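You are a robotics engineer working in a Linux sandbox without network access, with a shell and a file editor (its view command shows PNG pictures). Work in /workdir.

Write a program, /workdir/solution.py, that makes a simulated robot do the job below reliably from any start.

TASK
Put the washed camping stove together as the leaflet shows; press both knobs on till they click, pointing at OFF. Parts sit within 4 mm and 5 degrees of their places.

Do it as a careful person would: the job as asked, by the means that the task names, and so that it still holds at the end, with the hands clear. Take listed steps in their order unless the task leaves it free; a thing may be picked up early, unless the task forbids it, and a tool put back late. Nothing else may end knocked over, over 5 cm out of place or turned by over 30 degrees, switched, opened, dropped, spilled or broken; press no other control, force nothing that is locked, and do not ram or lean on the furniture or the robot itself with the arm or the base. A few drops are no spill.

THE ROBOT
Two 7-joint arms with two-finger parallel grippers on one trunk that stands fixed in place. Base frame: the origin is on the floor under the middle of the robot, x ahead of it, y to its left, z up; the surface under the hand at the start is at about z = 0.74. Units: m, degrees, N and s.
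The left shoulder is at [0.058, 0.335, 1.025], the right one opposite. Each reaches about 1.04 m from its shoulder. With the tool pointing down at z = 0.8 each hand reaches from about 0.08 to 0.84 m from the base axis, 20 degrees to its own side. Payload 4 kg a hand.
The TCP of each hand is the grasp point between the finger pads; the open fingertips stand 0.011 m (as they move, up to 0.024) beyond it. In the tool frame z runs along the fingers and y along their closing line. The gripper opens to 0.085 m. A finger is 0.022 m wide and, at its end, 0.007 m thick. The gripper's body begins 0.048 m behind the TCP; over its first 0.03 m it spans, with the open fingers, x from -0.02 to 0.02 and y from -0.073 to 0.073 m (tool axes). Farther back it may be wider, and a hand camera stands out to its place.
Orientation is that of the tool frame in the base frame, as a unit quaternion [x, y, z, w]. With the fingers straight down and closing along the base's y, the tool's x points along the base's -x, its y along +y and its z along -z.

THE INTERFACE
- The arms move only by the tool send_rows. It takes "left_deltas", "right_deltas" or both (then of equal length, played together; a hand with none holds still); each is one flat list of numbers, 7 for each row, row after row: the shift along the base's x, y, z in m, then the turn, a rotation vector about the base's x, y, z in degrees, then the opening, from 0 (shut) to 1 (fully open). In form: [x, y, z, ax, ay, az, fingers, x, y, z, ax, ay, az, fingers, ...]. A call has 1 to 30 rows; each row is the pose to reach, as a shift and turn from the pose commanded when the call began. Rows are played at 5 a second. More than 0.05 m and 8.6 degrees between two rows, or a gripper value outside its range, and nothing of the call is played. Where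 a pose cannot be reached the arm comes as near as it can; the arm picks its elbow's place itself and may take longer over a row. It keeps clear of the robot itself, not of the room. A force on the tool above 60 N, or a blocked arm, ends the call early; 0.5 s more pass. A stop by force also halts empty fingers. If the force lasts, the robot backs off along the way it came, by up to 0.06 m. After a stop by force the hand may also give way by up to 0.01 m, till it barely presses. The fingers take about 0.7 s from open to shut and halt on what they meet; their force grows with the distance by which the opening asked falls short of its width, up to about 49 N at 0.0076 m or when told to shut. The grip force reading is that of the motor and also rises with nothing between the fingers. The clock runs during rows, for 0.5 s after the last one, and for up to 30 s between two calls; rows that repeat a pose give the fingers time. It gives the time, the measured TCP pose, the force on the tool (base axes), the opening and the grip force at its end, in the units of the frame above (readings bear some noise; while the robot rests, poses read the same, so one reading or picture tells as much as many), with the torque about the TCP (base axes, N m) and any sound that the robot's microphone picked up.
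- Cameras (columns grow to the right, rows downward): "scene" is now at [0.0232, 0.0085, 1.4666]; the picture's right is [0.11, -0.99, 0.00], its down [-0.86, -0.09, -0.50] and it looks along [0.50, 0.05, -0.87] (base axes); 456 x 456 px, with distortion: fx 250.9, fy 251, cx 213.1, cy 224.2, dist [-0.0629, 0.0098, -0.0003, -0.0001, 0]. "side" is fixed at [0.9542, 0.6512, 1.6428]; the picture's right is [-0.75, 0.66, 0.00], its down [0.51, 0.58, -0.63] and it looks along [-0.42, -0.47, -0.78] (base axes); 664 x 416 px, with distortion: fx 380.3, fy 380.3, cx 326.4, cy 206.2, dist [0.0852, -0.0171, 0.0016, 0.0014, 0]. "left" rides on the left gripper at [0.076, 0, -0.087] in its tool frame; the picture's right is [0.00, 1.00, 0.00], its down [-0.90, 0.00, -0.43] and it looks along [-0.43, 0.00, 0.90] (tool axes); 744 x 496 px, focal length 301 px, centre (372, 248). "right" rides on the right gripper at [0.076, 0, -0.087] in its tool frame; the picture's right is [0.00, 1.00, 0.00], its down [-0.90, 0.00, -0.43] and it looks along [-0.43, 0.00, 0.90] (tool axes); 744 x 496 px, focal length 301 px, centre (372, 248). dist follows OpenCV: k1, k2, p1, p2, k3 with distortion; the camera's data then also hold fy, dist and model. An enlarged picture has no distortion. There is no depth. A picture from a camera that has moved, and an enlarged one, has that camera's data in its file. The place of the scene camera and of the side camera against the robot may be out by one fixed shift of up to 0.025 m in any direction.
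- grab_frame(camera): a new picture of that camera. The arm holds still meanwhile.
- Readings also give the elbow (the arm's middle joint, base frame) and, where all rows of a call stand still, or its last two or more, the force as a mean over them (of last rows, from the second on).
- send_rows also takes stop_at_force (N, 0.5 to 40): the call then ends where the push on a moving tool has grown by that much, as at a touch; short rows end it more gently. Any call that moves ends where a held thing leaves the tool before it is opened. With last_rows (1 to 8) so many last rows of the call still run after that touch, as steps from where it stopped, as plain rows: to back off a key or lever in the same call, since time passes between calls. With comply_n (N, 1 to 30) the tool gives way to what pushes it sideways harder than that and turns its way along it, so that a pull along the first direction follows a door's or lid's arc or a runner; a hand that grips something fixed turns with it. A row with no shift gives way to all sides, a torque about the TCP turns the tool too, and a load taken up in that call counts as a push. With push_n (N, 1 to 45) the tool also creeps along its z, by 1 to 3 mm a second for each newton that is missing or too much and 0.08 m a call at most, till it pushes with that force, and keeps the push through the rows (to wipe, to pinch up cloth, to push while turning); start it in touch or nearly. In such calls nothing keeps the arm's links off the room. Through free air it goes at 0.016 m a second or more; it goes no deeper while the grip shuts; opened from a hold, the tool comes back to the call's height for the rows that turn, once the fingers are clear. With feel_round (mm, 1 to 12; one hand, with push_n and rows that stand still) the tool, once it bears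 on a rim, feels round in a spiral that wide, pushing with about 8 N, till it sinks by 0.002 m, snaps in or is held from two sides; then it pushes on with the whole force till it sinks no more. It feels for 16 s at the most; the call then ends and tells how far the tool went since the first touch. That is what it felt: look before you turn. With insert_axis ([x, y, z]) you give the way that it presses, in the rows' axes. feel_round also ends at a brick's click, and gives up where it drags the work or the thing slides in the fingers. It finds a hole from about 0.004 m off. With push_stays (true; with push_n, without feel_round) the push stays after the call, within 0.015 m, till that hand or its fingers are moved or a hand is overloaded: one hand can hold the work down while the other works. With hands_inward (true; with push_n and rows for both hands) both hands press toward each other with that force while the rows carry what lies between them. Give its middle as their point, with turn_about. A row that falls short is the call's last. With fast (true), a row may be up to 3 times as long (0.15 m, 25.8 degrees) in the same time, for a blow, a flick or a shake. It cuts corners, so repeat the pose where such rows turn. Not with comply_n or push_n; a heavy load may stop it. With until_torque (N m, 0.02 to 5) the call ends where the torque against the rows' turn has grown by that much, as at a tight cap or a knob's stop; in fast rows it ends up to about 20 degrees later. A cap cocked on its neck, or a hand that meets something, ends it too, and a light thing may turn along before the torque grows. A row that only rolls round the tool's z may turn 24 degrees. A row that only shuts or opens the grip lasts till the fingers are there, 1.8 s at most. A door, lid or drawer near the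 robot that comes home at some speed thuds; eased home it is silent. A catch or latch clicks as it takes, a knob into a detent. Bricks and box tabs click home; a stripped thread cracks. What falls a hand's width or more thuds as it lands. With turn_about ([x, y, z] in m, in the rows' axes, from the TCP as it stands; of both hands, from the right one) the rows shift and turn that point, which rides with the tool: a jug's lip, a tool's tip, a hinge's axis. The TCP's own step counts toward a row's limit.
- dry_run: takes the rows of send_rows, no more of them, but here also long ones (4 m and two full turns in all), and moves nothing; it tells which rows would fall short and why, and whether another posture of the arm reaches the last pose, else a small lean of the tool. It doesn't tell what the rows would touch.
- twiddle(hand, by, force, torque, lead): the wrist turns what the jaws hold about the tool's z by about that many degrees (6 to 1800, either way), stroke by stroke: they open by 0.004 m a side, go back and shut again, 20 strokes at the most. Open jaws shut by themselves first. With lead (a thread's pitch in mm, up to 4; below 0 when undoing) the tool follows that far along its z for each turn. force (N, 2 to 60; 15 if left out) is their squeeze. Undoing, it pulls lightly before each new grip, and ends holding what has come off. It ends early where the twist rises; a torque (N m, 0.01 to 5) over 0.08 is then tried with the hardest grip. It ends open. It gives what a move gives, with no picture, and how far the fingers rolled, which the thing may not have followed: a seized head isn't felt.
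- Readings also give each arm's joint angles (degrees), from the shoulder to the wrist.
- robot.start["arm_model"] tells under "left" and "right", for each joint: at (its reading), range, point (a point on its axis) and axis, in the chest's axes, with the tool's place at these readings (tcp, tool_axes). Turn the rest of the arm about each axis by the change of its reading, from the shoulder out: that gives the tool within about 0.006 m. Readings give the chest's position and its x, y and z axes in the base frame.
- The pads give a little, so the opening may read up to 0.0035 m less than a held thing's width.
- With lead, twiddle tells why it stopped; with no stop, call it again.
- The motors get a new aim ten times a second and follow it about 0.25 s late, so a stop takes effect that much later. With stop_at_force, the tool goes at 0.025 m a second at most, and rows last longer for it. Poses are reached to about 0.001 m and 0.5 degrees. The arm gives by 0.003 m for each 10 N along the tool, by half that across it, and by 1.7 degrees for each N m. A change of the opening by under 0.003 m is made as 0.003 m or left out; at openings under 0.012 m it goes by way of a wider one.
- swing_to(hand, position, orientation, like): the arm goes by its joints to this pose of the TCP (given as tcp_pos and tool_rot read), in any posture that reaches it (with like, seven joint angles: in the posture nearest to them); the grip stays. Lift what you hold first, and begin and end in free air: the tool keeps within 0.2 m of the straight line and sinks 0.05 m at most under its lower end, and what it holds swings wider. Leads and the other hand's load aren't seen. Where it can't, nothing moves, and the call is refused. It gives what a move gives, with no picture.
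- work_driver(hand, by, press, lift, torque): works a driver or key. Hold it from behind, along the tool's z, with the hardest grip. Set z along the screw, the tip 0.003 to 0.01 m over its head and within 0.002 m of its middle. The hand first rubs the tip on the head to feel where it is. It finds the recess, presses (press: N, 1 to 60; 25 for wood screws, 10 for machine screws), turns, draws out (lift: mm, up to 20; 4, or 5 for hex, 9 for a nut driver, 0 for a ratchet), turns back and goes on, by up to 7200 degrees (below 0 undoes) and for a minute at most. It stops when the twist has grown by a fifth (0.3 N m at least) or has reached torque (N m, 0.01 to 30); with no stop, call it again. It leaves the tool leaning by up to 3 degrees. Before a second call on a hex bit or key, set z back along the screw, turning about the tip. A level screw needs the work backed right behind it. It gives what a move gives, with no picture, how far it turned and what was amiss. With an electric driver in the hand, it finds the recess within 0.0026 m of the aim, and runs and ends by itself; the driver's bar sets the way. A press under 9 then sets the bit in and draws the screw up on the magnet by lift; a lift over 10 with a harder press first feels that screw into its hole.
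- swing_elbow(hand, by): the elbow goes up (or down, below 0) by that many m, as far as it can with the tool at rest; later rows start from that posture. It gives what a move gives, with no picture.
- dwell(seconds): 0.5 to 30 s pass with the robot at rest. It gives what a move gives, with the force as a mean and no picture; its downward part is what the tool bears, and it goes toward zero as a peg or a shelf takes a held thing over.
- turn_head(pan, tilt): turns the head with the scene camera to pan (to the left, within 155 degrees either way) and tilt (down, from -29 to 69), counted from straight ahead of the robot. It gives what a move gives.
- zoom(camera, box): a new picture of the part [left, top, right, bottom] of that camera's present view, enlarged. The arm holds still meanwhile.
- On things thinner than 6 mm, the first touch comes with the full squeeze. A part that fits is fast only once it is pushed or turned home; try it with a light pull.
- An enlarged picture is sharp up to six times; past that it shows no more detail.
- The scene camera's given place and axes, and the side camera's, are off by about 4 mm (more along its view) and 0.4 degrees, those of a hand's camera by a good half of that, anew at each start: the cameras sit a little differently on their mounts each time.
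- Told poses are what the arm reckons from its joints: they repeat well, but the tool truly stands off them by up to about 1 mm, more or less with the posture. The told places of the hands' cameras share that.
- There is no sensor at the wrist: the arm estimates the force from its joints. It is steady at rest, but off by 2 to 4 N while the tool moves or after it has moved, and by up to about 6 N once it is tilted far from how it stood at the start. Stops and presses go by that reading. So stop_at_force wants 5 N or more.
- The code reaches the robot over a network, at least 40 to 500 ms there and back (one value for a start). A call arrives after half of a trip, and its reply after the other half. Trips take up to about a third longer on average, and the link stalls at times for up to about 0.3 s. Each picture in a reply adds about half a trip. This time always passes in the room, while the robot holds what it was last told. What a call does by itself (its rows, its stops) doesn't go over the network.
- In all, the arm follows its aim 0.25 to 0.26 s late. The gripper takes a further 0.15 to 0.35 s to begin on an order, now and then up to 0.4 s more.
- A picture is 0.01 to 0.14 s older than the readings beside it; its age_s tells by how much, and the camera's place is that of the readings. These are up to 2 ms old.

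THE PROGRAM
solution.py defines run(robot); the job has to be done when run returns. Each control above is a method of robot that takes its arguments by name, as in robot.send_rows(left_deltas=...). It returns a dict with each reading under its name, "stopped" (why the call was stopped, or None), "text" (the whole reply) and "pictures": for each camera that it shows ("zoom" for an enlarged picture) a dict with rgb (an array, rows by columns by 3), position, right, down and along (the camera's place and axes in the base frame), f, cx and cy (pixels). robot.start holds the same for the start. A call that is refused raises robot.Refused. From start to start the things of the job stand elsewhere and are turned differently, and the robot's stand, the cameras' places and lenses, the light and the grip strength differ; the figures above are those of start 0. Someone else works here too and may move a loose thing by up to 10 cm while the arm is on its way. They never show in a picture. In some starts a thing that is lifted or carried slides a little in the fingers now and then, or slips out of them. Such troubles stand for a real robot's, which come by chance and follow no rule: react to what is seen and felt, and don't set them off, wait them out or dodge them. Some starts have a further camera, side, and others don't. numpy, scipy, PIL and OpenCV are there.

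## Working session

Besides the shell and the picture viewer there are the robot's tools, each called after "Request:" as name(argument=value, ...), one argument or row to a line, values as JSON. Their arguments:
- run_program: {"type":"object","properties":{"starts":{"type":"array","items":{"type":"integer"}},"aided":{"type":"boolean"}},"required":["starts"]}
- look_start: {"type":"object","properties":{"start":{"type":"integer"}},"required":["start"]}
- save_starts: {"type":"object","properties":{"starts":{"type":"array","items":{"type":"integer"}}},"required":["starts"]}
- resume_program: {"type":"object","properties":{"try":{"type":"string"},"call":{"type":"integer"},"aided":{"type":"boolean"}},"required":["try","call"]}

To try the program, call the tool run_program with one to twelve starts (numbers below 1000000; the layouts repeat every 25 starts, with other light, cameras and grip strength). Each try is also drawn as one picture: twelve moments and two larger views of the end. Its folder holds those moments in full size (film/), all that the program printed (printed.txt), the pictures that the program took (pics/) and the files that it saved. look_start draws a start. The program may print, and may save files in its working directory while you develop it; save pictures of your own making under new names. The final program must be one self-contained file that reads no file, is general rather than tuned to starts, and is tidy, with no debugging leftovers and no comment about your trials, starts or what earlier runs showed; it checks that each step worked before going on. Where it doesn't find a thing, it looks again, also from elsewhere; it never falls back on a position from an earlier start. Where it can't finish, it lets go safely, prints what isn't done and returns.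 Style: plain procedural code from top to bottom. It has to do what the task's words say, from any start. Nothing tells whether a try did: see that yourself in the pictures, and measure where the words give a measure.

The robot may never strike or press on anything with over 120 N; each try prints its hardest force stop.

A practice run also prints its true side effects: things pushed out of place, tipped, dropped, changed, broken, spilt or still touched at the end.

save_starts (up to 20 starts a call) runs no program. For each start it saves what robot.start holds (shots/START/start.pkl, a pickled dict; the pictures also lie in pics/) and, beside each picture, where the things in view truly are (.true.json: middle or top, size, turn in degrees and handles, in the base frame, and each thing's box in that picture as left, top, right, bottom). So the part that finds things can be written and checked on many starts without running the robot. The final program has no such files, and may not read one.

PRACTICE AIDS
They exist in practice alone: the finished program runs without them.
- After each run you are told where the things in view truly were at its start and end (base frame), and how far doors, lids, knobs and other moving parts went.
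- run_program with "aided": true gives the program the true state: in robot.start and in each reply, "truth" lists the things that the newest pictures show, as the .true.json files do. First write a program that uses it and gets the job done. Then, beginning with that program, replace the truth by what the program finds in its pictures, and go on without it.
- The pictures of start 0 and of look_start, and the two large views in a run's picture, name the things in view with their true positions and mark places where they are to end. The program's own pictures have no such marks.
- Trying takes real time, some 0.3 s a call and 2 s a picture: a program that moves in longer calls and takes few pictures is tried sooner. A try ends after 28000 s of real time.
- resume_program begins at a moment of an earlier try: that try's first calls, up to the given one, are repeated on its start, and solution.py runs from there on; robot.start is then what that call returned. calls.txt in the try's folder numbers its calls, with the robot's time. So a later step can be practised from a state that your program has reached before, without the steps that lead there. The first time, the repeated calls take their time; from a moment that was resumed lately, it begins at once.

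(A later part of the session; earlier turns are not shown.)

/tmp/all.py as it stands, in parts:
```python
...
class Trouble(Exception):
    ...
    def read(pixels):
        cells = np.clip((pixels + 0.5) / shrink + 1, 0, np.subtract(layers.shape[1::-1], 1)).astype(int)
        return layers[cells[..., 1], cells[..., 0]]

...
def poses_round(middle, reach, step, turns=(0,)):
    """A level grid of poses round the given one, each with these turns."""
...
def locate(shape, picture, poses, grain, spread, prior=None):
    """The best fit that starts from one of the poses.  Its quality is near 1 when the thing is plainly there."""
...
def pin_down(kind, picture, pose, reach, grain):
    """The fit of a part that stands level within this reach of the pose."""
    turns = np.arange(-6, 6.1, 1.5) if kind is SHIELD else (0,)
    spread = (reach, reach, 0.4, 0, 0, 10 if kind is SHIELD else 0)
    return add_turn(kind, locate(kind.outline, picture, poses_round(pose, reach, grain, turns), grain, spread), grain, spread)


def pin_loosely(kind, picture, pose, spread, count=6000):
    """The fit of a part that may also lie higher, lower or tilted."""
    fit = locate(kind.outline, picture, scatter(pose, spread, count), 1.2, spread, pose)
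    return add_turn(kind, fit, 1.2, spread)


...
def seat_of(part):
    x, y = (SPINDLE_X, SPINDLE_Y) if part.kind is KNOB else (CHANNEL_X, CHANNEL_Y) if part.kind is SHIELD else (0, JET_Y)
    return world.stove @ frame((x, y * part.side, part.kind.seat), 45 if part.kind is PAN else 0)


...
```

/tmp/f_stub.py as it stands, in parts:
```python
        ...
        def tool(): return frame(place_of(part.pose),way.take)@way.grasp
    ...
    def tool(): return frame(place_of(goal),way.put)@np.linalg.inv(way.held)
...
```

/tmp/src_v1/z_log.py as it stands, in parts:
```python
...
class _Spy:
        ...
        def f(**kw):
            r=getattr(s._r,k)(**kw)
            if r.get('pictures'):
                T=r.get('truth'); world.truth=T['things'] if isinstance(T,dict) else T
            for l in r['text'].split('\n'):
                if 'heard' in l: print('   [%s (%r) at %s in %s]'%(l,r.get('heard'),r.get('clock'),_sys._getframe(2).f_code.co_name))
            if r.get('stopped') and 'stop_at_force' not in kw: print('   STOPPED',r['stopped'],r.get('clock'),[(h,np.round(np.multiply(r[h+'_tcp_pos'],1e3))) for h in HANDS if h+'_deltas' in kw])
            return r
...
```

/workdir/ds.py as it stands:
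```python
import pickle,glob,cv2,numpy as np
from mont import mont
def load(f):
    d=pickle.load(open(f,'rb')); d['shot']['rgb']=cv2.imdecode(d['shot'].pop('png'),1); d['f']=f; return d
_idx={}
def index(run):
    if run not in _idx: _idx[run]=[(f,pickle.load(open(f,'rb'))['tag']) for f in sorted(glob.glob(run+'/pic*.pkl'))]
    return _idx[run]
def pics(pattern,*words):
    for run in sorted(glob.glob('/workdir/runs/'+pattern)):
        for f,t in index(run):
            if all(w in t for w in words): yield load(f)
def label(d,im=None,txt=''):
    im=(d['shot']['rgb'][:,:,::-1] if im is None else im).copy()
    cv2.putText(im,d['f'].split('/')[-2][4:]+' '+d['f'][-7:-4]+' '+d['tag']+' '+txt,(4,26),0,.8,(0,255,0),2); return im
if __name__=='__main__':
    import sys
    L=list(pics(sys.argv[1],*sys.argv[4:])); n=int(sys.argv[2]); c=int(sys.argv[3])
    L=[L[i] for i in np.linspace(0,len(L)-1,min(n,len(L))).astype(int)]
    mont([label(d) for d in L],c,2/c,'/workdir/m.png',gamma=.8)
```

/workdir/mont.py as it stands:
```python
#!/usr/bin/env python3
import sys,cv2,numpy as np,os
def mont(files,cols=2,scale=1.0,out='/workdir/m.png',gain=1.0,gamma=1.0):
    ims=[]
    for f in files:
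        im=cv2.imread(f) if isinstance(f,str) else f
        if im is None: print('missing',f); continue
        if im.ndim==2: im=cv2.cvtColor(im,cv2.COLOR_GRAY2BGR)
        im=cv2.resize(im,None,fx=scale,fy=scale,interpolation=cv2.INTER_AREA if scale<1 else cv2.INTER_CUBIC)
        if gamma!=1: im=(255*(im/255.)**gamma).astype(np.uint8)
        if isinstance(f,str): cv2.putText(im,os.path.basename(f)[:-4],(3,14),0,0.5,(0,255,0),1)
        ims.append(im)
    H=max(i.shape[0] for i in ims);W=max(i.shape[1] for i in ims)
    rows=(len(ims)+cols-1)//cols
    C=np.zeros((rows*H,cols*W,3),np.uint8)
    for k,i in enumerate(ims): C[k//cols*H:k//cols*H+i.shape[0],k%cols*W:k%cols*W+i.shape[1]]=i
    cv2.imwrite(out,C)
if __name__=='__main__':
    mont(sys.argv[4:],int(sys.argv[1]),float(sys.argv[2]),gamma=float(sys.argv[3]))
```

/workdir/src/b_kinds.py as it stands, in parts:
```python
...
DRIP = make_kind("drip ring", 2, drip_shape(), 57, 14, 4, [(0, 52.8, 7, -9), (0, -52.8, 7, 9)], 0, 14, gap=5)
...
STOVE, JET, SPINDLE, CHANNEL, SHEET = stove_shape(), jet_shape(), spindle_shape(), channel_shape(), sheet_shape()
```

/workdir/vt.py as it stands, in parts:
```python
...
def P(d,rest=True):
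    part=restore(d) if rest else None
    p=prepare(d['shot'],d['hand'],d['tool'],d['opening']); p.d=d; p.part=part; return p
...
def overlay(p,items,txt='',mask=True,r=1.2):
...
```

Request:
run_program(
  starts=[3,4,6,7,9,11,13,16,20,21,23,24],
  aided=true,
)

```text
start 3: the program ran to its end; ended at 506 s after 293 calls; force stops 0; side effects: none; picture: runs/017_start3/film.png
truly, at the start (base frame, m): drip ring middle [0.556, 0.225, 0.747], turned -91.0 degrees; large burner body middle [0.515, 0.09, 0.75], turned -90.0 degrees; large flame ring middle [0.517, 0.011, 0.748], turned -106.0 degrees; large burner cap middle [0.488, 0.357, 0.747], turned -146.0 degrees; pan support middle [0.76, 0.197, 0.768], turned -167.0 degrees; wind shield middle [0.746, 0.358, 0.786], turned -66.0 degrees; drip ring middle [0.621, -0.437, 0.747], turned -28.0 degrees; small burner body middle [0.464, -0.356, 0.75], turned 111.0 degrees; small flame ring middle [0.536, -0.267, 0.748], turned -73.0 degrees; small burner cap middle [0.58, -0.577, 0.747], turned -149.0 degrees; pan support middle [0.837, -0.403, 0.768], turned 75.0 degrees; wind shield middle [0.776, -0.565, 0.786], turned -82.0 degrees; stove knob middle [0.493, -0.072, 0.75], turned 123.0 degrees; stove knob middle [0.554, -0.081, 0.75], turned -174.0 degrees
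truly, at the end (base frame, m): drip ring middle [0.724, -0.005, 0.805], turned -62.0 degrees; large burner body middle [0.725, -0.005, 0.813], turned -80.0 degrees; large flame ring middle [0.725, -0.005, 0.825], turned -96.0 degrees; large burner cap middle [0.725, -0.006, 0.835], turned -176.0 degrees; pan support middle [0.762, 0.198, 0.768], turned -167.0 degrees; wind shield middle [0.746, 0.358, 0.786], turned -66.0 degrees; drip ring middle [0.724, -0.194, 0.805], turned 0.0 degrees; small burner body middle [0.725, -0.195, 0.813], turned 121.0 degrees; small flame ring middle [0.725, -0.195, 0.825], turned -73.0 degrees; small burner cap middle [0.725, -0.195, 0.835], turned -123.0 degrees; pan support middle [0.837, -0.403, 0.768], turned 75.0 degrees; wind shield middle [0.776, -0.565, 0.786], turned -82.0 degrees; stove knob middle [0.493, -0.072, 0.75], turned 123.0 degrees; stove knob middle [0.554, -0.081, 0.75], turned -174.0 degrees
Not done: pan support (left), pan support (right), knob (left), knob (right), wind shield (left), wind shield (right)
END t=506 cpu=17

start 4: the program ran to its end; ended at 555 s after 287 calls; force stops 0; side effects: none; picture: runs/017_start4/film.png
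truly, at the start (base frame, m): drip ring middle [0.509, 0.323, 0.747], turned 13.0 degrees; large burner body middle [0.449, 0.183, 0.75], turned -88.0 degrees; large flame ring middle [0.471, 0.085, 0.748], turned 0.0 degrees; large burner cap middle [0.53, 0.527, 0.747], turned 150.0 degrees; pan support middle [0.695, 0.297, 0.768], turned 176.0 degrees; wind shield middle [0.67, 0.428, 0.786], turned -91.0 degrees; drip ring middle [0.568, -0.296, 0.747], turned -114.0 degrees; small burner body middle [0.436, -0.198, 0.75], turned -95.0 degrees; small flame ring middle [0.464, -0.125, 0.748], turned -111.0 degrees; small burner cap middle [0.432, -0.377, 0.747], turned 1.0 degrees; pan support middle [0.764, -0.304, 0.768], turned -93.0 degrees; wind shield middle [0.721, -0.458, 0.786], turned -110.0 degrees; stove knob middle [0.475, 0.014, 0.75], turned -62.0 degrees; stove knob middle [0.469, -0.057, 0.75], turned 30.0 degrees; camping stove middle [0.657, 0.0, 0.781], turned -90.0 degrees; shield stand middle [0.67, 0.428, 0.755], turned -91.0 degrees
truly, at the end (base frame, m): drip ring middle [0.675, 0.094, 0.805], turned -7.0 degrees; large burner body middle [0.674, 0.094, 0.813], turned -89.0 degrees; large flame ring middle [0.675, 0.094, 0.825], turned 10.0 degrees; large burner cap middle [0.675, 0.094, 0.835], turned 110.0 degrees; pan support middle [0.697, 0.294, 0.768], turned 175.0 degrees; wind shield middle [0.67, 0.428, 0.786], turned -91.0 degrees; drip ring middle [0.674, -0.095, 0.805], turned -114.0 degrees; small burner body middle [0.675, -0.095, 0.813], turned -95.0 degrees; small flame ring middle [0.674, -0.095, 0.825], turned -120.0 degrees; small burner cap middle [0.674, -0.094, 0.835], turned 31.0 degrees; pan support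 middle [0.764, -0.304, 0.768], turned -93.0 degrees; wind shield middle [0.721, -0.458, 0.786], turned -110.0 degrees; stove knob middle [0.475, 0.014, 0.75], turned -62.0 degrees; stove knob middle [0.469, -0.057, 0.75], turned 30.0 degrees
Not done: pan support (left), pan support (right), knob (left), knob (right), wind shield (left), wind shield (right)
END t=555 cpu=16

start 6: the program ran to its end; ended at 581 s after 340 calls; force stops 0; side effects: none; picture: runs/017_start6/film.png
truly, at the start (base frame, m): drip ring middle [0.485, 0.294, 0.747], turned -91.0 degrees; large burner body middle [0.489, 0.189, 0.75], turned -96.0 degrees; large flame ring middle [0.443, 0.104, 0.748], turned -90.0 degrees; large burner cap middle [0.491, 0.428, 0.747], turned -67.0 degrees; pan support middle [0.695, 0.3, 0.768], turned -110.0 degrees; wind shield middle [0.684, 0.458, 0.786], turned -93.0 degrees; drip ring middle [0.475, -0.281, 0.747], turned 14.0 degrees; small burner body middle [0.596, -0.481, 0.75], turned 95.0 degrees; small flame ring middle [0.488, -0.142, 0.748], turned 120.0 degrees; small burner cap middle [0.44, -0.442, 0.747], turned 137.0 degrees; pan support middle [0.695, -0.3, 0.768], turned -70.0 degrees; wind shield middle [0.754, -0.451, 0.786], turned -77.0 degrees; stove knob middle [0.467, 0.038, 0.75], turned 154.0 degrees; stove knob middle [0.498, -0.075, 0.75], turned -76.0 degrees; camping stove middle [0.657, 0.0, 0.781], turned -90.0 degrees; shield stand middle [0.684, 0.458, 0.755], turned -93.0 degrees
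truly, at the end (base frame, m): drip ring middle [0.674, 0.094, 0.805], turned -91.0 degrees; large burner body middle [0.674, 0.095, 0.813], turned -95.0 degrees; large flame ring middle [0.674, 0.095, 0.825], turned -80.0 degrees; large burner cap middle [0.674, 0.095, 0.835], turned -97.0 degrees; pan support middle [0.675, 0.094, 0.826], turned 180.0 degrees; wind shield middle [0.663, 0.186, 0.84], turned -90.0 degrees; drip ring middle [0.674, -0.094, 0.805], turned 23.0 degrees; small burner body middle [0.675, -0.095, 0.813], turned 135.0 degrees; small flame ring middle [0.675, -0.095, 0.825], turned 121.0 degrees; small burner cap middle [0.675, -0.094, 0.835], turned 176.0 degrees; pan support middle [0.674, -0.096, 0.826], turned 0.0 degrees; wind shield middle [0.665, -0.186, 0.84], turned -90.0 degrees; stove knob middle [0.57, 0.032, 0.811], turned -89.0 degrees; stove knob middle [0.57, -0.032, 0.811], turned -90.0 degrees
The stove is put together.
END t=580 cpu=16

start 7: the program ran to its end; ended at 89 s after 71 calls; force stops 0; side effects: none; picture: runs/017_start7/film.png
truly, at the start (base frame, m): drip ring middle [0.48, 0.343, 0.747], turned -109.0 degrees; large burner body middle [0.534, 0.154, 0.75], turned -88.0 degrees; large flame ring middle [0.473, 0.002, 0.748], turned -110.0 degrees; large burner cap middle [0.646, 0.434, 0.747], turned -134.0 degrees; pan support middle [0.695, 0.2, 0.768], turned -110.0 degrees; wind shield middle [0.655, 0.325, 0.786], turned -90.0 degrees; drip ring middle [0.531, -0.386, 0.747], turned -88.0 degrees; small burner body middle [0.424, -0.361, 0.75], turned 50.0 degrees; small flame ring middle [0.486, -0.277, 0.748], turned -98.0 degrees; small burner cap middle [0.411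, -0.458, 0.747], turned -64.0 degrees; pan support middle [0.695, -0.4, 0.768], turned -70.0 degrees; wind shield middle [0.71, -0.56, 0.786], turned -70.0 degrees; stove knob middle [0.442, -0.077, 0.75], turned 99.0 degrees; stove knob middle [0.475, -0.184, 0.75], turned 145.0 degrees; camping stove middle [0.657, -0.1, 0.781], turned -90.0 degrees; shield stand middle [0.655, 0.325, 0.755], turned -90.0 degrees
truly, at the end (base frame, m): drip ring middle [0.48, 0.343, 0.747], turned -109.0 degrees; large burner body middle [0.534, 0.154, 0.75], turned -88.0 degrees; large flame ring middle [0.473, 0.002, 0.748], turned -110.0 degrees; large burner cap middle [0.646, 0.434, 0.747], turned -134.0 degrees; pan support middle [0.695, 0.2, 0.768], turned -110.0 degrees; wind shield middle [0.655, 0.325, 0.786], turned -90.0 degrees; drip ring middle [0.531, -0.386, 0.747], turned -88.0 degrees; small burner body middle [0.424, -0.361, 0.75], turned 50.0 degrees; small flame ring middle [0.486, -0.277, 0.748], turned -98.0 degrees; small burner cap middle [0.411, -0.458, 0.747], turned -64.0 degrees; pan support middle [0.695, -0.4, 0.768], turned -70.0 degrees; wind shield middle [0.71, -0.56, 0.786], turned -70.0 degrees; stove knob middle [0.442, -0.077, 0.75], turned 99.0 degrees; stove knob middle [0.475, -0.184, 0.75], turned 145.0 degrees
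Not done: drip ring (left), drip ring (right), large burner body (left), small burner body (right), large flame ring (left), small flame ring (right), large burner cap (left), small burner cap (right), pan support (left), pan support (right), knob (left), knob (right), wind shield (left), wind shield (right)
END t=89 cpu=11

start 9: the program ran to its end; ended at 419 s after 280 calls; force stops 0; side effects: none; picture: runs/017_start9/film.png
truly, at the start (base frame, m): drip ring middle [0.555, 0.175, 0.747], turned -91.0 degrees; large burner body middle [0.403, 0.107, 0.75], turned 130.0 degrees; large flame ring middle [0.47, -0.007, 0.748], turned -81.0 degrees; large burner cap middle [0.602, 0.454, 0.747], turned -61.0 degrees; pan support middle [0.726, 0.207, 0.768], turned -97.0 degrees; wind shield middle [0.623, 0.328, 0.786], turned -93.0 degrees; drip ring middle [0.491, -0.389, 0.747], turned 103.0 degrees; small burner body middle [0.423, -0.276, 0.75], turned 153.0 degrees; small flame ring middle [0.471, -0.201, 0.748], turned -95.0 degrees; small burner cap middle [0.548, -0.505, 0.747], turned -59.0 degrees; pan support middle [0.695, -0.4, 0.768], turned -70.0 degrees; wind shield middle [0.72, -0.546, 0.786], turned -90.0 degrees; stove knob middle [0.457, -0.089, 0.75], turned 99.0 degrees; stove knob middle [0.426, -0.141, 0.75], turned 173.0 degrees; camping stove middle [0.657, -0.1, 0.781], turned -90.0 degrees; shield stand middle [0.623, 0.328, 0.755], turned -93.0 degrees
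truly, at the end (base frame, m): drip ring middle [0.674, -0.005, 0.805], turned -120.0 degrees; large burner body middle [0.674, -0.005, 0.813], turned 140.0 degrees; large flame ring middle [0.675, -0.006, 0.825], turned -91.0 degrees; large burner cap middle [0.676, -0.006, 0.835], turned -102.0 degrees; pan support middle [0.727, 0.205, 0.768], turned -98.0 degrees; wind shield middle [0.623, 0.328, 0.786], turned -93.0 degrees; drip ring middle [0.674, -0.195, 0.805], turned 113.0 degrees; small burner body middle [0.674, -0.195, 0.813], turned 152.0 degrees; small flame ring middle [0.675, -0.195, 0.825], turned -105.0 degrees; small burner cap middle [0.676, -0.195, 0.835], turned -29.0 degrees; pan support middle [0.695, -0.4, 0.768], turned -70.0 degrees; wind shield middle [0.72, -0.546, 0.786], turned -90.0 degrees; stove knob middle [0.457, -0.089, 0.75], turned 99.0 degrees; stove knob middle [0.426, -0.141, 0.75], turned 173.0 degrees
Not done: pan support (left), pan support (right), knob (left), knob (right), wind shield (left), wind shield (right)
END t=418 cpu=16

start 11: the program ran to its end; ended at 367 s after 226 calls; force stops 0; side effects: none; picture: runs/017_start11/film.png
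truly, at the start (base frame, m): drip ring middle [0.548, 0.323, 0.747], turned 75.0 degrees; large burner body middle [0.515, 0.19, 0.75], turned -90.0 degrees; large flame ring middle [0.524, 0.112, 0.748], turned -96.0 degrees; large burner cap middle [0.552, 0.48, 0.747], turned -12.0 degrees; pan support middle [0.745, 0.3, 0.768], turned -110.0 degrees; wind shield middle [0.714, 0.461, 0.786], turned -75.0 degrees; drip ring middle [0.605, -0.309, 0.747], turned -89.0 degrees; small burner body middle [0.48, -0.247, 0.75], turned -96.0 degrees; small flame ring middle [0.526, -0.14, 0.748], turned -28.0 degrees; small burner cap middle [0.564, -0.443, 0.747], turned -99.0 degrees; pan support middle [0.747, -0.32, 0.768], turned 91.0 degrees; wind shield middle [0.811, -0.458, 0.786], turned -87.0 degrees; stove knob middle [0.493, 0.034, 0.75], turned -23.0 degrees; stove knob middle [0.526, -0.074, 0.75], turned 25.0 degrees; camping stove middle [0.707, 0.0, 0.781], turned -90.0 degrees
truly, at the end (base frame, m): drip ring middle [0.724, 0.095, 0.805], turned 35.0 degrees; large burner body middle [0.725, 0.095, 0.813], turned -80.0 degrees; large flame ring middle [0.725, 0.095, 0.825], turned -86.0 degrees; large burner cap middle [0.726, 0.095, 0.835], turned -52.0 degrees; pan support middle [0.746, 0.301, 0.768], turned -110.0 degrees; wind shield middle [0.714, 0.461, 0.786], turned -75.0 degrees; drip ring middle [0.724, -0.094, 0.805], turned -50.0 degrees; small burner body middle [0.724, -0.095, 0.813], turned -86.0 degrees; small flame ring middle [0.725, -0.095, 0.825], turned -39.0 degrees; small burner cap middle [0.725, -0.095, 0.835], turned -68.0 degrees; pan support middle [0.747, -0.32, 0.768], turned 91.0 degrees; wind shield middle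 [0.811, -0.458, 0.786], turned -87.0 degrees; stove knob middle [0.493, 0.034, 0.75], turned -23.0 degrees; stove knob middle [0.526, -0.074, 0.75], turned 25.0 degrees
Not done: pan support (left), pan support (right), knob (left), knob (right), wind shield (left), wind shield (right)
END t=367 cpu=14

start 13: the program ran to its end; ended at 720 s after 418 calls; force stops 0; side effects: none; picture: runs/017_start13/film.png
truly, at the start (base frame, m): drip ring middle [0.542, 0.494, 0.747], turned -79.0 degrees; large burner body middle [0.447, 0.36, 0.75], turned -48.0 degrees; large flame ring middle [0.518, 0.253, 0.748], turned -118.0 degrees; large burner cap middle [0.613, 0.628, 0.747], turned 39.0 degrees; pan support middle [0.74, 0.403, 0.768], turned 177.0 degrees; wind shield middle [0.738, 0.519, 0.786], turned -84.0 degrees; drip ring middle [0.553, -0.2, 0.747], turned -96.0 degrees; small burner body middle [0.558, -0.305, 0.75], turned -59.0 degrees; small flame ring middle [0.543, 0.01, 0.748], turned -71.0 degrees; small burner cap middle [0.507, -0.095, 0.747], turned 105.0 degrees; pan support middle [0.779, -0.202, 0.768], turned 168.0 degrees; wind shield middle [0.69, -0.34, 0.786], turned -79.0 degrees; stove knob middle [0.513, 0.169, 0.75], turned -127.0 degrees; stove knob middle [0.543, 0.076, 0.75], turned -27.0 degrees; shield stand middle [0.738, 0.519, 0.755], turned -84.0 degrees; camping stove middle [0.708, 0.1, 0.781], turned -90.0 degrees
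truly, at the end (base frame, m): drip ring middle [0.724, 0.194, 0.805], turned -117.0 degrees; large burner body middle [0.724, 0.195, 0.813], turned -52.0 degrees; large flame ring middle [0.748, 0.251, 0.816], turned -52.0 degrees; large burner cap middle [0.756, 0.466, 0.747], turned 93.0 degrees; pan support middle [0.743, 0.406, 0.776], turned 178.0 degrees; wind shield middle [0.737, 0.525, 0.786], turned -84.0 degrees; drip ring middle [0.725, 0.005, 0.805], turned -127.0 degrees; small burner body middle [0.724, 0.005, 0.813], turned -22.0 degrees; small flame ring middle [0.724, 0.006, 0.825], turned -75.0 degrees; small burner cap middle [0.724, 0.006, 0.834], turned 105.0 degrees; pan support middle [0.779, -0.202, 0.768], turned 168.0 degrees; wind shield middle [0.69, -0.34, 0.786], turned -79.0 degrees; stove knob middle [0.513, 0.169, 0.75], turned -127.0 degrees; stove knob middle [0.543, 0.076, 0.75], turned -27.0 degrees
Not done: pan support (left), pan support (right), knob (left), knob (right), wind shield (left), wind shield (right)
END t=720 cpu=31

start 16: the program ran to its end; ended at 566 s after 289 calls; force stops 0; side effects: none; picture: runs/017_start16/film.png
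truly, at the start (base frame, m): drip ring middle [0.545, 0.33, 0.747], turned -75.0 degrees; large burner body middle [0.415, 0.392, 0.75], turned 114.0 degrees; large flame ring middle [0.471, 0.181, 0.748], turned -96.0 degrees; large burner cap middle [0.806, 0.54, 0.747], turned 16.0 degrees; pan support middle [0.793, 0.354, 0.768], turned -107.0 degrees; wind shield middle [0.668, 0.475, 0.786], turned -91.0 degrees; drip ring middle [0.466, -0.27, 0.747], turned 82.0 degrees; small burner body middle [0.502, -0.169, 0.75], turned -174.0 degrees; small flame ring middle [0.467, -0.07, 0.748], turned 111.0 degrees; small burner cap middle [0.531, -0.391, 0.747], turned -111.0 degrees; pan support middle [0.695, -0.25, 0.768], turned -70.0 degrees; wind shield middle [0.756, -0.409, 0.786], turned -112.0 degrees; stove knob middle [0.44, 0.094, 0.75], turned 22.0 degrees; stove knob middle [0.489, 0.004, 0.75], turned -53.0 degrees; shield stand middle [0.668, 0.475, 0.755], turned -91.0 degrees; camping stove middle [0.658, 0.05, 0.781], turned -90.0 degrees
truly, at the end (base frame, m): drip ring middle [0.674, 0.145, 0.805], turned -85.0 degrees; large burner body middle [0.675, 0.145, 0.813], turned 88.0 degrees; large flame ring middle [0.675, 0.144, 0.825], turned -95.0 degrees; large burner cap middle [0.675, 0.144, 0.835], turned -24.0 degrees; pan support middle [0.797, 0.353, 0.768], turned -106.0 degrees; wind shield middle [0.668, 0.475, 0.786], turned -91.0 degrees; drip ring middle [0.674, -0.045, 0.805], turned 111.0 degrees; small burner body middle [0.674, -0.045, 0.813], turned -174.0 degrees; small flame ring middle [0.674, -0.044, 0.825], turned 101.0 degrees; small burner cap middle [0.675, -0.044, 0.835], turned -81.0 degrees; pan support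 middle [0.695, -0.25, 0.768], turned -70.0 degrees; wind shield middle [0.756, -0.409, 0.786], turned -112.0 degrees; stove knob middle [0.44, 0.094, 0.75], turned 22.0 degrees; stove knob middle [0.489, 0.004, 0.75], turned -53.0 degrees
Not done: pan support (left), pan support (right), knob (left), knob (right), wind shield (left), wind shield (right)
END t=565 cpu=16

start 20: the program ran to its end; ended at 503 s after 328 calls; force stops 0; side effects: none; picture: runs/017_start20/film.png
truly, at the start (base frame, m): drip ring middle [0.639, 0.313, 0.747], turned -114.0 degrees; large burner body middle [0.453, 0.325, 0.75], turned 118.0 degrees; large flame ring middle [0.516, 0.149, 0.748], turned 142.0 degrees; large burner cap middle [0.548, 0.445, 0.747], turned -124.0 degrees; pan support middle [0.855, 0.297, 0.768], turned -104.0 degrees; wind shield middle [0.703, 0.469, 0.786], turned -106.0 degrees; drip ring middle [0.55, -0.388, 0.747], turned -99.0 degrees; small burner body middle [0.549, -0.218, 0.75], turned -152.0 degrees; small flame ring middle [0.55, -0.142, 0.748], turned -22.0 degrees; small burner cap middle [0.662, -0.495, 0.747], turned -126.0 degrees; pan support middle [0.745, -0.3, 0.768], turned -70.0 degrees; wind shield middle [0.804, -0.462, 0.786], turned -90.0 degrees; stove knob middle [0.485, -0.09, 0.75], turned -155.0 degrees; stove knob middle [0.546, 0.003, 0.75], turned 123.0 degrees; camping stove middle [0.707, 0.0, 0.781], turned -90.0 degrees; shield stand middle [0.703, 0.469, 0.755], turned -106.0 degrees
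truly, at the end (base frame, m): drip ring middle [0.724, 0.095, 0.805], turned -143.0 degrees; large burner body middle [0.725, 0.095, 0.813], turned 98.0 degrees; large flame ring middle [0.724, 0.094, 0.825], turned 143.0 degrees; large burner cap middle [0.725, 0.094, 0.835], turned -150.0 degrees; pan support middle [0.724, 0.094, 0.826], turned -180.0 degrees; wind shield middle [0.714, 0.186, 0.84], turned -90.0 degrees; drip ring middle [0.724, -0.096, 0.805], turned -59.0 degrees; small burner body middle [0.724, -0.095, 0.813], turned -143.0 degrees; small flame ring middle [0.724, -0.094, 0.825], turned -23.0 degrees; small burner cap middle [0.723, -0.094, 0.835], turned -86.0 degrees; pan support middle [0.723, -0.096, 0.826], turned 0.0 degrees; wind shield middle [0.714, -0.186, 0.84], turned -90.0 degrees; stove knob middle [0.62, -0.032, 0.811], turned -89.0 degrees; stove knob middle [0.62, 0.032, 0.811], turned -90.0 degrees
The stove is put together.
END t=503 cpu=16

start 21: the program ran to its end; ended at 463 s after 287 calls; force stops 0; side effects: none; picture: runs/017_start21/film.png
truly, at the start (base frame, m): drip ring middle [0.485, 0.274, 0.747], turned -93.0 degrees; large burner body middle [0.53, 0.455, 0.75], turned -178.0 degrees; large flame ring middle [0.478, 0.096, 0.748], turned 59.0 degrees; large burner cap middle [0.803, 0.422, 0.747], turned 108.0 degrees; pan support middle [0.691, 0.259, 0.768], turned -95.0 degrees; wind shield middle [0.649, 0.372, 0.786], turned -93.0 degrees; drip ring middle [0.528, -0.39, 0.747], turned -86.0 degrees; small burner body middle [0.437, -0.196, 0.75], turned 178.0 degrees; small flame ring middle [0.434, -0.266, 0.748], turned 91.0 degrees; small burner cap middle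 [0.545, -0.545, 0.747], turned 36.0 degrees; pan support middle [0.695, -0.35, 0.768], turned -70.0 degrees; wind shield middle [0.716, -0.512, 0.786], turned -108.0 degrees; stove knob middle [0.451, 0.012, 0.75], turned -120.0 degrees; stove knob middle [0.494, -0.128, 0.75], turned -125.0 degrees; camping stove middle [0.657, -0.05, 0.781], turned -90.0 degrees; shield stand middle [0.649, 0.372, 0.755], turned -93.0 degrees
truly, at the end (base frame, m): drip ring middle [0.674, 0.044, 0.805], turned -123.0 degrees; large burner body middle [0.675, 0.045, 0.813], turned 152.0 degrees; large flame ring middle [0.675, 0.044, 0.825], turned 69.0 degrees; large burner cap middle [0.676, 0.044, 0.835], turned 78.0 degrees; pan support middle [0.689, 0.261, 0.768], turned -96.0 degrees; wind shield middle [0.649, 0.372, 0.786], turned -93.0 degrees; drip ring middle [0.675, -0.145, 0.805], turned -66.0 degrees; small burner body middle [0.674, -0.145, 0.813], turned 179.0 degrees; small flame ring middle [0.674, -0.145, 0.825], turned 100.0 degrees; small burner cap middle [0.675, -0.145, 0.835], turned 76.0 degrees; pan support middle [0.695, -0.35, 0.768], turned -70.0 degrees; wind shield middle [0.716, -0.512, 0.786], turned -108.0 degrees; stove knob middle [0.451, 0.012, 0.75], turned -120.0 degrees; stove knob middle [0.494, -0.128, 0.75], turned -125.0 degrees
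Not done: pan support (left), pan support (right), knob (left), knob (right), wind shield (left), wind shield (right)
END t=463 cpu=16

start 23: the program ran to its end; ended at 99 s after 71 calls; force stops 0; side effects: none; picture: runs/017_start23/film.png
truly, at the start (base frame, m): drip ring middle [0.551, 0.299, 0.747], turned -86.0 degrees; large burner body middle [0.463, 0.138, 0.75], turned -164.0 degrees; large flame ring middle [0.452, 0.029, 0.748], turned -104.0 degrees; large burner cap middle [0.54, 0.526, 0.747], turned 151.0 degrees; pan support middle [0.739, 0.254, 0.768], turned -110.0 degrees; wind shield middle [0.62, 0.413, 0.786], turned -86.0 degrees; drip ring middle [0.512, -0.374, 0.747], turned -93.0 degrees; small burner body middle [0.456, -0.252, 0.75], turned -173.0 degrees; small flame ring middle [0.494, -0.153, 0.748], turned -100.0 degrees; small burner cap middle [0.596, -0.589, 0.747], turned 26.0 degrees; pan support middle [0.695, -0.35, 0.768], turned -70.0 degrees; wind shield middle [0.716, -0.515, 0.786], turned -96.0 degrees; stove knob middle [0.472, -0.046, 0.75], turned 131.0 degrees; stove knob middle [0.413, -0.153, 0.75], turned 72.0 degrees; camping stove middle [0.657, -0.05, 0.781], turned -90.0 degrees
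truly, at the end (base frame, m): drip ring middle [0.551, 0.299, 0.747], turned -86.0 degrees; large burner body middle [0.463, 0.138, 0.75], turned -164.0 degrees; large flame ring middle [0.452, 0.029, 0.748], turned -104.0 degrees; large burner cap middle [0.54, 0.526, 0.747], turned 151.0 degrees; pan support middle [0.739, 0.254, 0.768], turned -110.0 degrees; wind shield middle [0.62, 0.413, 0.786], turned -86.0 degrees; drip ring middle [0.512, -0.374, 0.747], turned -93.0 degrees; small burner body middle [0.456, -0.252, 0.75], turned -173.0 degrees; small flame ring middle [0.494, -0.153, 0.748], turned -100.0 degrees; small burner cap middle [0.596, -0.589, 0.747], turned 26.0 degrees; pan support middle [0.695, -0.35, 0.768], turned -70.0 degrees; wind shield middle [0.716, -0.515, 0.786], turned -96.0 degrees; stove knob middle [0.472, -0.046, 0.75], turned 131.0 degrees; stove knob middle [0.413, -0.153, 0.75], turned 72.0 degrees; shield stand middle [0.62, 0.413, 0.755], turned -86.0 degrees
Not done: drip ring (left), drip ring (right), large burner body (left), small burner body (right), large flame ring (left), small flame ring (right), large burner cap (left), small burner cap (right), pan support (left), pan support (right), knob (left), knob (right), wind shield (left), wind shield (right)
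END t=99 cpu=11

start 24: the program ran to its end; ended at 457 s after 276 calls; force stops 0; side effects: none; picture: runs/017_start24/film.png
truly, at the start (base frame, m): drip ring middle [0.501, 0.392, 0.747], turned -9.0 degrees; large burner body middle [0.465, 0.197, 0.75], turned -123.0 degrees; large flame ring middle [0.411, -0.163, 0.748], turned 22.0 degrees; large burner cap middle [0.565, 0.526, 0.747], turned 148.0 degrees; pan support middle [0.714, 0.303, 0.768], turned 154.0 degrees; wind shield middle [0.674, 0.439, 0.786], turned -84.0 degrees; drip ring middle [0.53, -0.321, 0.747], turned -88.0 degrees; small burner body middle [0.427, -0.249, 0.75], turned -70.0 degrees; small flame ring middle [0.434, -0.028, 0.748], turned -1.0 degrees; small burner cap middle [0.458, -0.495, 0.747], turned 54.0 degrees; pan support middle [0.695, -0.3, 0.768], turned -70.0 degrees; wind shield middle [0.646, -0.44, 0.786], turned -99.0 degrees; stove knob middle [0.479, 0.103, 0.75], turned -93.0 degrees; stove knob middle [0.502, -0.094, 0.75], turned 66.0 degrees; camping stove middle [0.657, 0.0, 0.781], turned -90.0 degrees; shield stand middle [0.674, 0.439, 0.755], turned -84.0 degrees
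truly, at the end (base frame, m): drip ring middle [0.675, 0.094, 0.805], turned -29.0 degrees; large burner body middle [0.674, 0.095, 0.813], turned -124.0 degrees; large flame ring middle [0.675, 0.094, 0.825], turned 53.0 degrees; large burner cap middle [0.675, 0.094, 0.835], turned 107.0 degrees; pan support middle [0.715, 0.302, 0.768], turned 155.0 degrees; wind shield middle [0.674, 0.439, 0.786], turned -84.0 degrees; drip ring middle [0.674, -0.095, 0.805], turned -69.0 degrees; small burner body middle [0.674, -0.095, 0.813], turned -59.0 degrees; small flame ring middle [0.674, -0.094, 0.825], turned -22.0 degrees; small burner cap middle [0.675, -0.093, 0.835], turned 95.0 degrees; pan support middle [0.695, -0.3, 0.768], turned -70.0 degrees; wind shield middle [0.646, -0.44, 0.786], turned -99.0 degrees; stove knob middle [0.479, 0.103, 0.75], turned -93.0 degrees; stove knob middle [0.502, -0.094, 0.75], turned 66.0 degrees; shield stand middle [0.646, -0.44, 0.755], turned -99.0 degrees
Not done: pan support (left), pan support (right), knob (left), knob (right), wind shield (left), wind shield (right)
END t=457 cpu=16
```

```bash
cd /workdir && python3 rep.py '017*'
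```

```text
##### 017_start11 ['END t=367 cpu=14']
   psl pan support (left): its seat is not to be seen
   psl pan support (left): its seat is not to be seen
   psl pan support (left): its seat is not to be seen
   psl pan support (left): its seat is not to be seen
   psl STOPPED row 5 (left hand): left the tool 360.8 [('left', ([700., 278., 825.]))]
   psl Not done: pan support (left), pan support (right), knob (left), knob (right), wind shield (left), wind shield (right)
##### 017_start13 ['END t=720 cpu=31']
   sbbr low #026 q0.72 (([ 1.1, -0.1,  0.2]), 'err [-0.  -0.5  0.2] tilt 0.0/0')
   sbbr STOPPED row 5 (right hand): left the tool 155.2 [('right', ([ 553., -306.,  866.]))]
   sbbr found #027 sbb [ 557. -318.]; lfr [518. 254.]; sfr [542.  11.]; lbc [6
   sbbr low #028 q0.71 (([ 0.3, -0.2,  0.1]), 'err [ 0.3 -0.7  0. ] tilt 0.0/0')
   sbbr small burner body (right): it can't be made out in the fingers
   sbbr low #030 q0.71 (([ 0.7, -0.7,  0.1]), 'err [-0.  -0.4  0.1] tilt 0.0/0')
   sbbr small burner body (right): it can't be made out in the fingers
   sbbr low #032 q0.71 (([ 0.3, -0.4,  0.2]), 'err [ 0.2 -0.8  0.3] tilt 0.0/0')
   sbbr STOPPED row 6 (right hand): left the tool 224.7 [('right', ([ 554., -320.,  874.]))]
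   sbbr found #033 sbb [ 559. -322.]; lfr [518. 254.]; sfr [542.  11.]; lbc [6
   sbbr low #034 q0.72 (([0. , 0.2, 0.1]), 'err [-0.1 -0.2  0.1] tilt 0.0/0')
   sbbr small burner body (right): it can't be made out in the fingers
   sbbr low #036 q0.72 (([0.5, 0.5, 0.1]), 'err [ 0.5 -0.7  0.2] tilt 0.0/0')
   sfrr hand #045 q0.92 w 40.4 [-0.6 -0.4 -2.4 -0.2 -1.   0. ] err [-0.  -0.4  0. ] tilt 0.9/1
   sbcr hand #053 q0.93 w 43.6 [ 0.3  0.2 -0.1 -1.5  3.4 -0. ] err [0.1 0.1 0.3] tilt 3.6/0
   psl pan support (left): its seat is not to be seen
   psl hand #060 q0.85 w 4.8 [-2.5 -0.  -4.2 -0.   3.9  0.1] err [-0.4 -0.6 -0.1] yaw 0.0 tilt 3.6/4
   psl pan support (left): its seat is not to be seen
   psl down in put_away True [0.1 0.5 2.9] F [-0.4, -2.0, -1.8]
   psl low #062 q0.54 NOT THERE
   psl found #063 ps MISSING; ps [ 779. -203.]; k [513. 169.]; k [543.  76.]; ws [737. 519.]; ws [ 688. -338.]
   psl found #064 ps MISSING; ps [ 779. -203.]; k [513. 169.]; k [543.  76.]; ws [737. 519.]; ws [ 688. -338.]
   psl found #076 ps [744. 410.]; ps [ 779. -203.]; k [513. 169.]; k [543.  7
   psl low #077 q0.49 NOT THERE
   psl found #078 ps MISSING; ps [ 779. -203.]; k [513. 169.]; k [543.  76.]; ws [737. 519.]; ws [ 688. -338.]
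   psl found #079 ps MISSING; ps [ 779. -203.]; k [513. 169.]; k [543.  76.]; ws [737. 519.]; ws [ 688. -338.]
   psl found #091 ps [744. 410.]; ps [ 779. -203.]; k [513. 169.]; k [543.  7
   psl low #092 q0.51 NOT THERE
   psl found #093 ps MISSING; ps [ 779. -203.]; k [513. 169.]; k [543.  76.]; ws [737. 519.]; ws [ 688. -338.]
   psl found #094 ps MISSING; ps [ 779. -203.]; k [513. 169.]; k [543.  76.]; ws [737. 519.]; ws [ 688. -338.]
   psl found #106 ps [744. 410.]; ps [ 779. -203.]; k [513. 169.]; k [543.  7
   psl low #107 q0.52 NOT THERE
   psl found #108 ps MISSING; ps [ 779. -203.]; k [513. 169.]; k [543.  76.]; ws [737. 519.]; ws [ 688. -338.]
   psl found #109 ps MISSING; ps [ 779. -203.]; k [513. 169.]; k [543.  76.]; ws [737. 519.]; ws [ 688. -338.]
   psl found #121 ps [744. 409.]; ps [ 779. -203.]; k [513. 169.]; k [543.  7
   psl low #122 q0.52 NOT THERE
   psl found #123 ps MISSING; ps [ 779. -203.]; k [513. 169.]; k [543.  76.]; ws [737. 519.]; ws [ 688. -338.]
   psl found #124 ps MISSING; ps [ 779. -203.]; k [513. 169.]; k [543.  76.]; ws [737. 519.]; ws [ 688. -338.]
   psl found #136 ps [744. 409.]; ps [ 779. -203.]; k [513. 169.]; k [543.  7
   psl low #137 q0.47 NOT THERE
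   psl found #138 ps MISSING; ps [ 779. -203.]; k [513. 169.]; k [543.  76.]; ws [737. 519.]; ws [ 688. -338.]
   psl found #139 ps MISSING; ps [ 779. -203.]; k [513. 169.]; k [543.  76.]; ws [737. 519.]; ws [ 688. -338.]
   psl found #151 ps [743. 410.]; ps [ 779. -203.]; k [513. 169.]; k [543.  7
   psl giving up on the pan support (left)
   psl Not done: pan support (left), pan support (right), knob (left), knob (right), wind shield (left), wind shield (right)
##### 017_start16 ['END t=565 cpu=16']
   psl pan support (left): its seat is not to be seen
   psl pan support (left): its seat is not to be seen
   psl pan support (left): its seat is not to be seen
   psl pan support (left): its seat is not to be seen
   psl pan support (left): its seat is not to be seen
   psl pan support (left): its seat is not to be seen
   psl pan support (left): its seat is not to be seen
   psl pan support (left): its seat is not to be seen
   psl giving up on the pan support (left)
   psl Not done: pan support (left), pan support (right), knob (left), knob (right), wind shield (left), wind shield (right)
##### 017_start20 ['END t=503 cpu=16']
   psl seat #048 q0.59 [ 0.3 -0.3  0. ]
   kr down in put True [0.4 0.6 9.3] F [0.3, -2.1, 0.6]
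   wsl down in put True [0.1 0.2 2.4] F [0.6, 0.6, -3.7]
##### 017_start21 ['END t=463 cpu=16']
   psl pan support (left): its seat is not to be seen
   psl pan support (left): its seat is not to be seen
   psl pan support (left): its seat is not to be seen
   psl pan support (left): its seat is not to be seen
   psl pan support (left): its seat is not to be seen
   psl pan support (left): its seat is not to be seen
   psl pan support (left): its seat is not to be seen
   psl pan support (left): its seat is not to be seen
   psl giving up on the pan support (left)
   psl Not done: pan support (left), pan support (right), knob (left), knob (right), wind shield (left), wind shield (right)
##### 017_start23 ['END t=99 cpu=11']
   drl low #014 q0.66 NOT THERE
   drl found #015 dr [552. 299.]; dr [ 512. -373.]; lbb [463. 139.]; sbb [ 45
   drl low #016 q0.66 NOT THERE
   drl found #017 dr [551. 299.]; dr [ 512. -373.]; lbb [463. 139.]; sbb [ 45
   drl low #018 q0.66 NOT THERE
   drl found #019 dr [551. 299.]; dr [ 512. -373.]; lbb [463. 139.]; sbb [ 45
   drl low #020 q0.66 NOT THERE
   drl found #021 dr [551. 299.]; dr [ 512. -373.]; lbb [463. 139.]; sbb [ 45
   drl low #022 q0.65 NOT THERE
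   drl found #023 dr [551. 299.]; dr [ 512. -373.]; lbb [463. 139.]; sbb [ 45
   drl low #024 q0.68 NOT THERE
   drl found #025 dr [551. 299.]; dr [ 512. -373.]; lbb [463. 139.]; sbb [ 45
   drl low #026 q0.68 NOT THERE
   drl found #027 dr [551. 299.]; dr [ 512. -373.]; lbb [463. 139.]; sbb [ 45
   drl low #028 q0.67 NOT THERE
   drl found #029 dr [551. 299.]; dr [ 512. -373.]; lbb [463. 139.]; sbb [ 45
   drl giving up on the drip ring (left)
   drl Not done: drip ring (left), drip ring (right), large burner body (left), small burner body (right), large flame ring (left), small flame ring (right), large burner cap (l
##### 017_start24 ['END t=457 cpu=16']
   psl pan support (left): its seat is not to be seen
   psl STOPPED row 5 (left hand): left the tool 304.9 [('left', ([667., 287., 900.]))]
   psl found #050 ps [711. 302.]; ps [ 695. -299.]; k [478. 104.]; k [501. -9
   psl pan support (left): its seat is not to be seen
   psl pan support (left): its seat is not to be seen
   psl pan support (left): its seat is not to be seen
   psl pan support (left): its seat is not to be seen
   psl pan support (left): its seat is not to be seen
   psl pan support (left): its seat is not to be seen
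   psl giving up on the pan support (left)
   psl Not done: pan support (left), pan support (right), knob (left), knob (right), wind shield (left), wind shield (right)
##### 017_start3 ['END t=506 cpu=17']
   sbcr low #042 q0.01 NOT THERE
   sbcr found #043 sbc [ 579. -497.]; ps [760. 197.]; ps [ 838. -402.]; k [492
   psl pan support (left): its seat is not to be seen
   psl pan support (left): its seat is not to be seen
   psl pan support (left): its seat is not to be seen
   psl pan support (left): its seat is not to be seen
   psl pan support (left): its seat is not to be seen
   psl pan support (left): its seat is not to be seen
   psl pan support (left): its seat is not to be seen
   psl pan support (left): its seat is not to be seen
   psl giving up on the pan support (left)
   psl Not done: pan support (left), pan support (right), knob (left), knob (right), wind shield (left), wind shield (right)
##### 017_start4 ['END t=555 cpu=16']
   psl pan support (left): its seat is not to be seen
   psl pan support (left): its seat is not to be seen
   psl pan support (left): its seat is not to be seen
   psl pan support (left): its seat is not to be seen
   psl pan support (left): its seat is not to be seen
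   psl pan support (left): its seat is not to be seen
   psl pan support (left): its seat is not to be seen
   psl pan support (left): its seat is not to be seen
   psl giving up on the pan support (left)
   psl Not done: pan support (left), pan support (right), knob (left), knob (right), wind shield (left), wind shield (right)
##### 017_start6 ['END t=580 cpu=16']
   sbbr hand #027 q0.56 w 39.6 [ 0.9 -0.1  0.6  0.7 -2.  -0.1] err [0.8 0.  0.3] tilt 2.1/0
   psl pan support (left): its seat is not to be seen
   psl seat #051 q0.59 [-1.5 -1.1 -0. ]
   wsl seat #068 q0.88 [-4.5  1.9 -0. ]
   wsl down in put True [ 1.6 -0.  23.4] F [0.9, 0.3, -2.8]
##### 017_start7 ['END t=89 cpu=11']
   drl low #014 q0.64 NOT THERE
   drl found #015 dr [481. 344.]; dr [ 530. -386.]; lbb [532. 154.]; sbb [ 42
   drl low #016 q0.63 NOT THERE
   drl found #017 dr [481. 343.]; dr [ 530. -386.]; lbb [532. 154.]; sbb [ 42
   drl low #018 q0.63 NOT THERE
   drl found #019 dr [480. 343.]; dr [ 530. -386.]; lbb [532. 154.]; sbb [ 42
   drl low #020 q0.63 NOT THERE
   drl found #021 dr [481. 344.]; dr [ 530. -386.]; lbb [532. 154.]; sbb [ 42
   drl low #022 q0.64 NOT THERE
   drl found #023 dr [481. 344.]; dr [ 530. -386.]; lbb [532. 154.]; sbb [ 42
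   drl low #024 q0.63 NOT THERE
   drl found #025 dr [481. 343.]; dr [ 530. -386.]; lbb [532. 154.]; sbb [ 42
   drl low #026 q0.64 NOT THERE
   drl found #027 dr [481. 343.]; dr [ 530. -386.]; lbb [532. 154.]; sbb [ 42
   drl low #028 q0.63 NOT THERE
   drl found #029 dr [481. 344.]; dr [ 530. -386.]; lbb [532. 154.]; sbb [ 42
   drl giving up on the drip ring (left)
   drl Not done: drip ring (left), drip ring (right), large burner body (left), small burner body (right), large flame ring (left), small flame ring (right), large burner cap (l
##### 017_start9 ['END t=418 cpu=16']
   psl pan support (left): its seat is not to be seen
   psl pan support (left): its seat is not to be seen
   psl pan support (left): its seat is not to be seen
   psl pan support (left): its seat is not to be seen
   psl pan support (left): its seat is not to be seen
   psl pan support (left): its seat is not to be seen
   psl pan support (left): its seat is not to be seen
   psl pan support (left): its seat is not to be seen
   psl giving up on the pan support (left)
   psl Not done: pan support (left), pan support (right), knob (left), knob (right), wind shield (left), wind shield (right)
```

```bash
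cd /workdir && cat > w3.py <<'EOF'
exec(open('/workdir/vt.py').read())
def D(run,n): return ds.load('/workdir/runs/%s/pic%03d.pkl'%(run,n))
ims=[]
d=D('017_start7',14); p=P(d); f=pin_down(DRIP,p,p.part.pose,12,1.2); ims.append(overlay(p,[(DRIP.shape,f.pose)],r=.8))
d=D('017_start13',29); p=P(d); k=p.part.kind; f=pin_loosely(k,p,p.tool@d['state']['held'],(2,2,3,2.5,2.5,0),3000); ims.append(overlay(p,[(k.shape,f.pose)],r=.8))
for run,n in (('017_start20',48),('017_start13',61)):
    d=D(run,n); p=P(d); base=seat_of(p.part); f=locate(DRIP.shape,p,poses_round(base,10,.8),.8,(5,5,.4,0,0,0),base); ims.append(overlay(p,[(DRIP.shape,f.pose)],r=.8))
d=D('017_start6',68); p=P(d); seat=seat_of(p.part); f=locate(CHANNEL,p,poses_round(seat,10,.8),.8,(5,5,.4,0,0,.3),seat); ims.append(overlay(p,[(CHANNEL,f.pose)],r=.8))
d=D('017_start13',62); p=P(d); ims.append(overlay(p,[]))
mont(ims,2,1.0)
EOF
python3 w3.py
```

```text
(no output)
```

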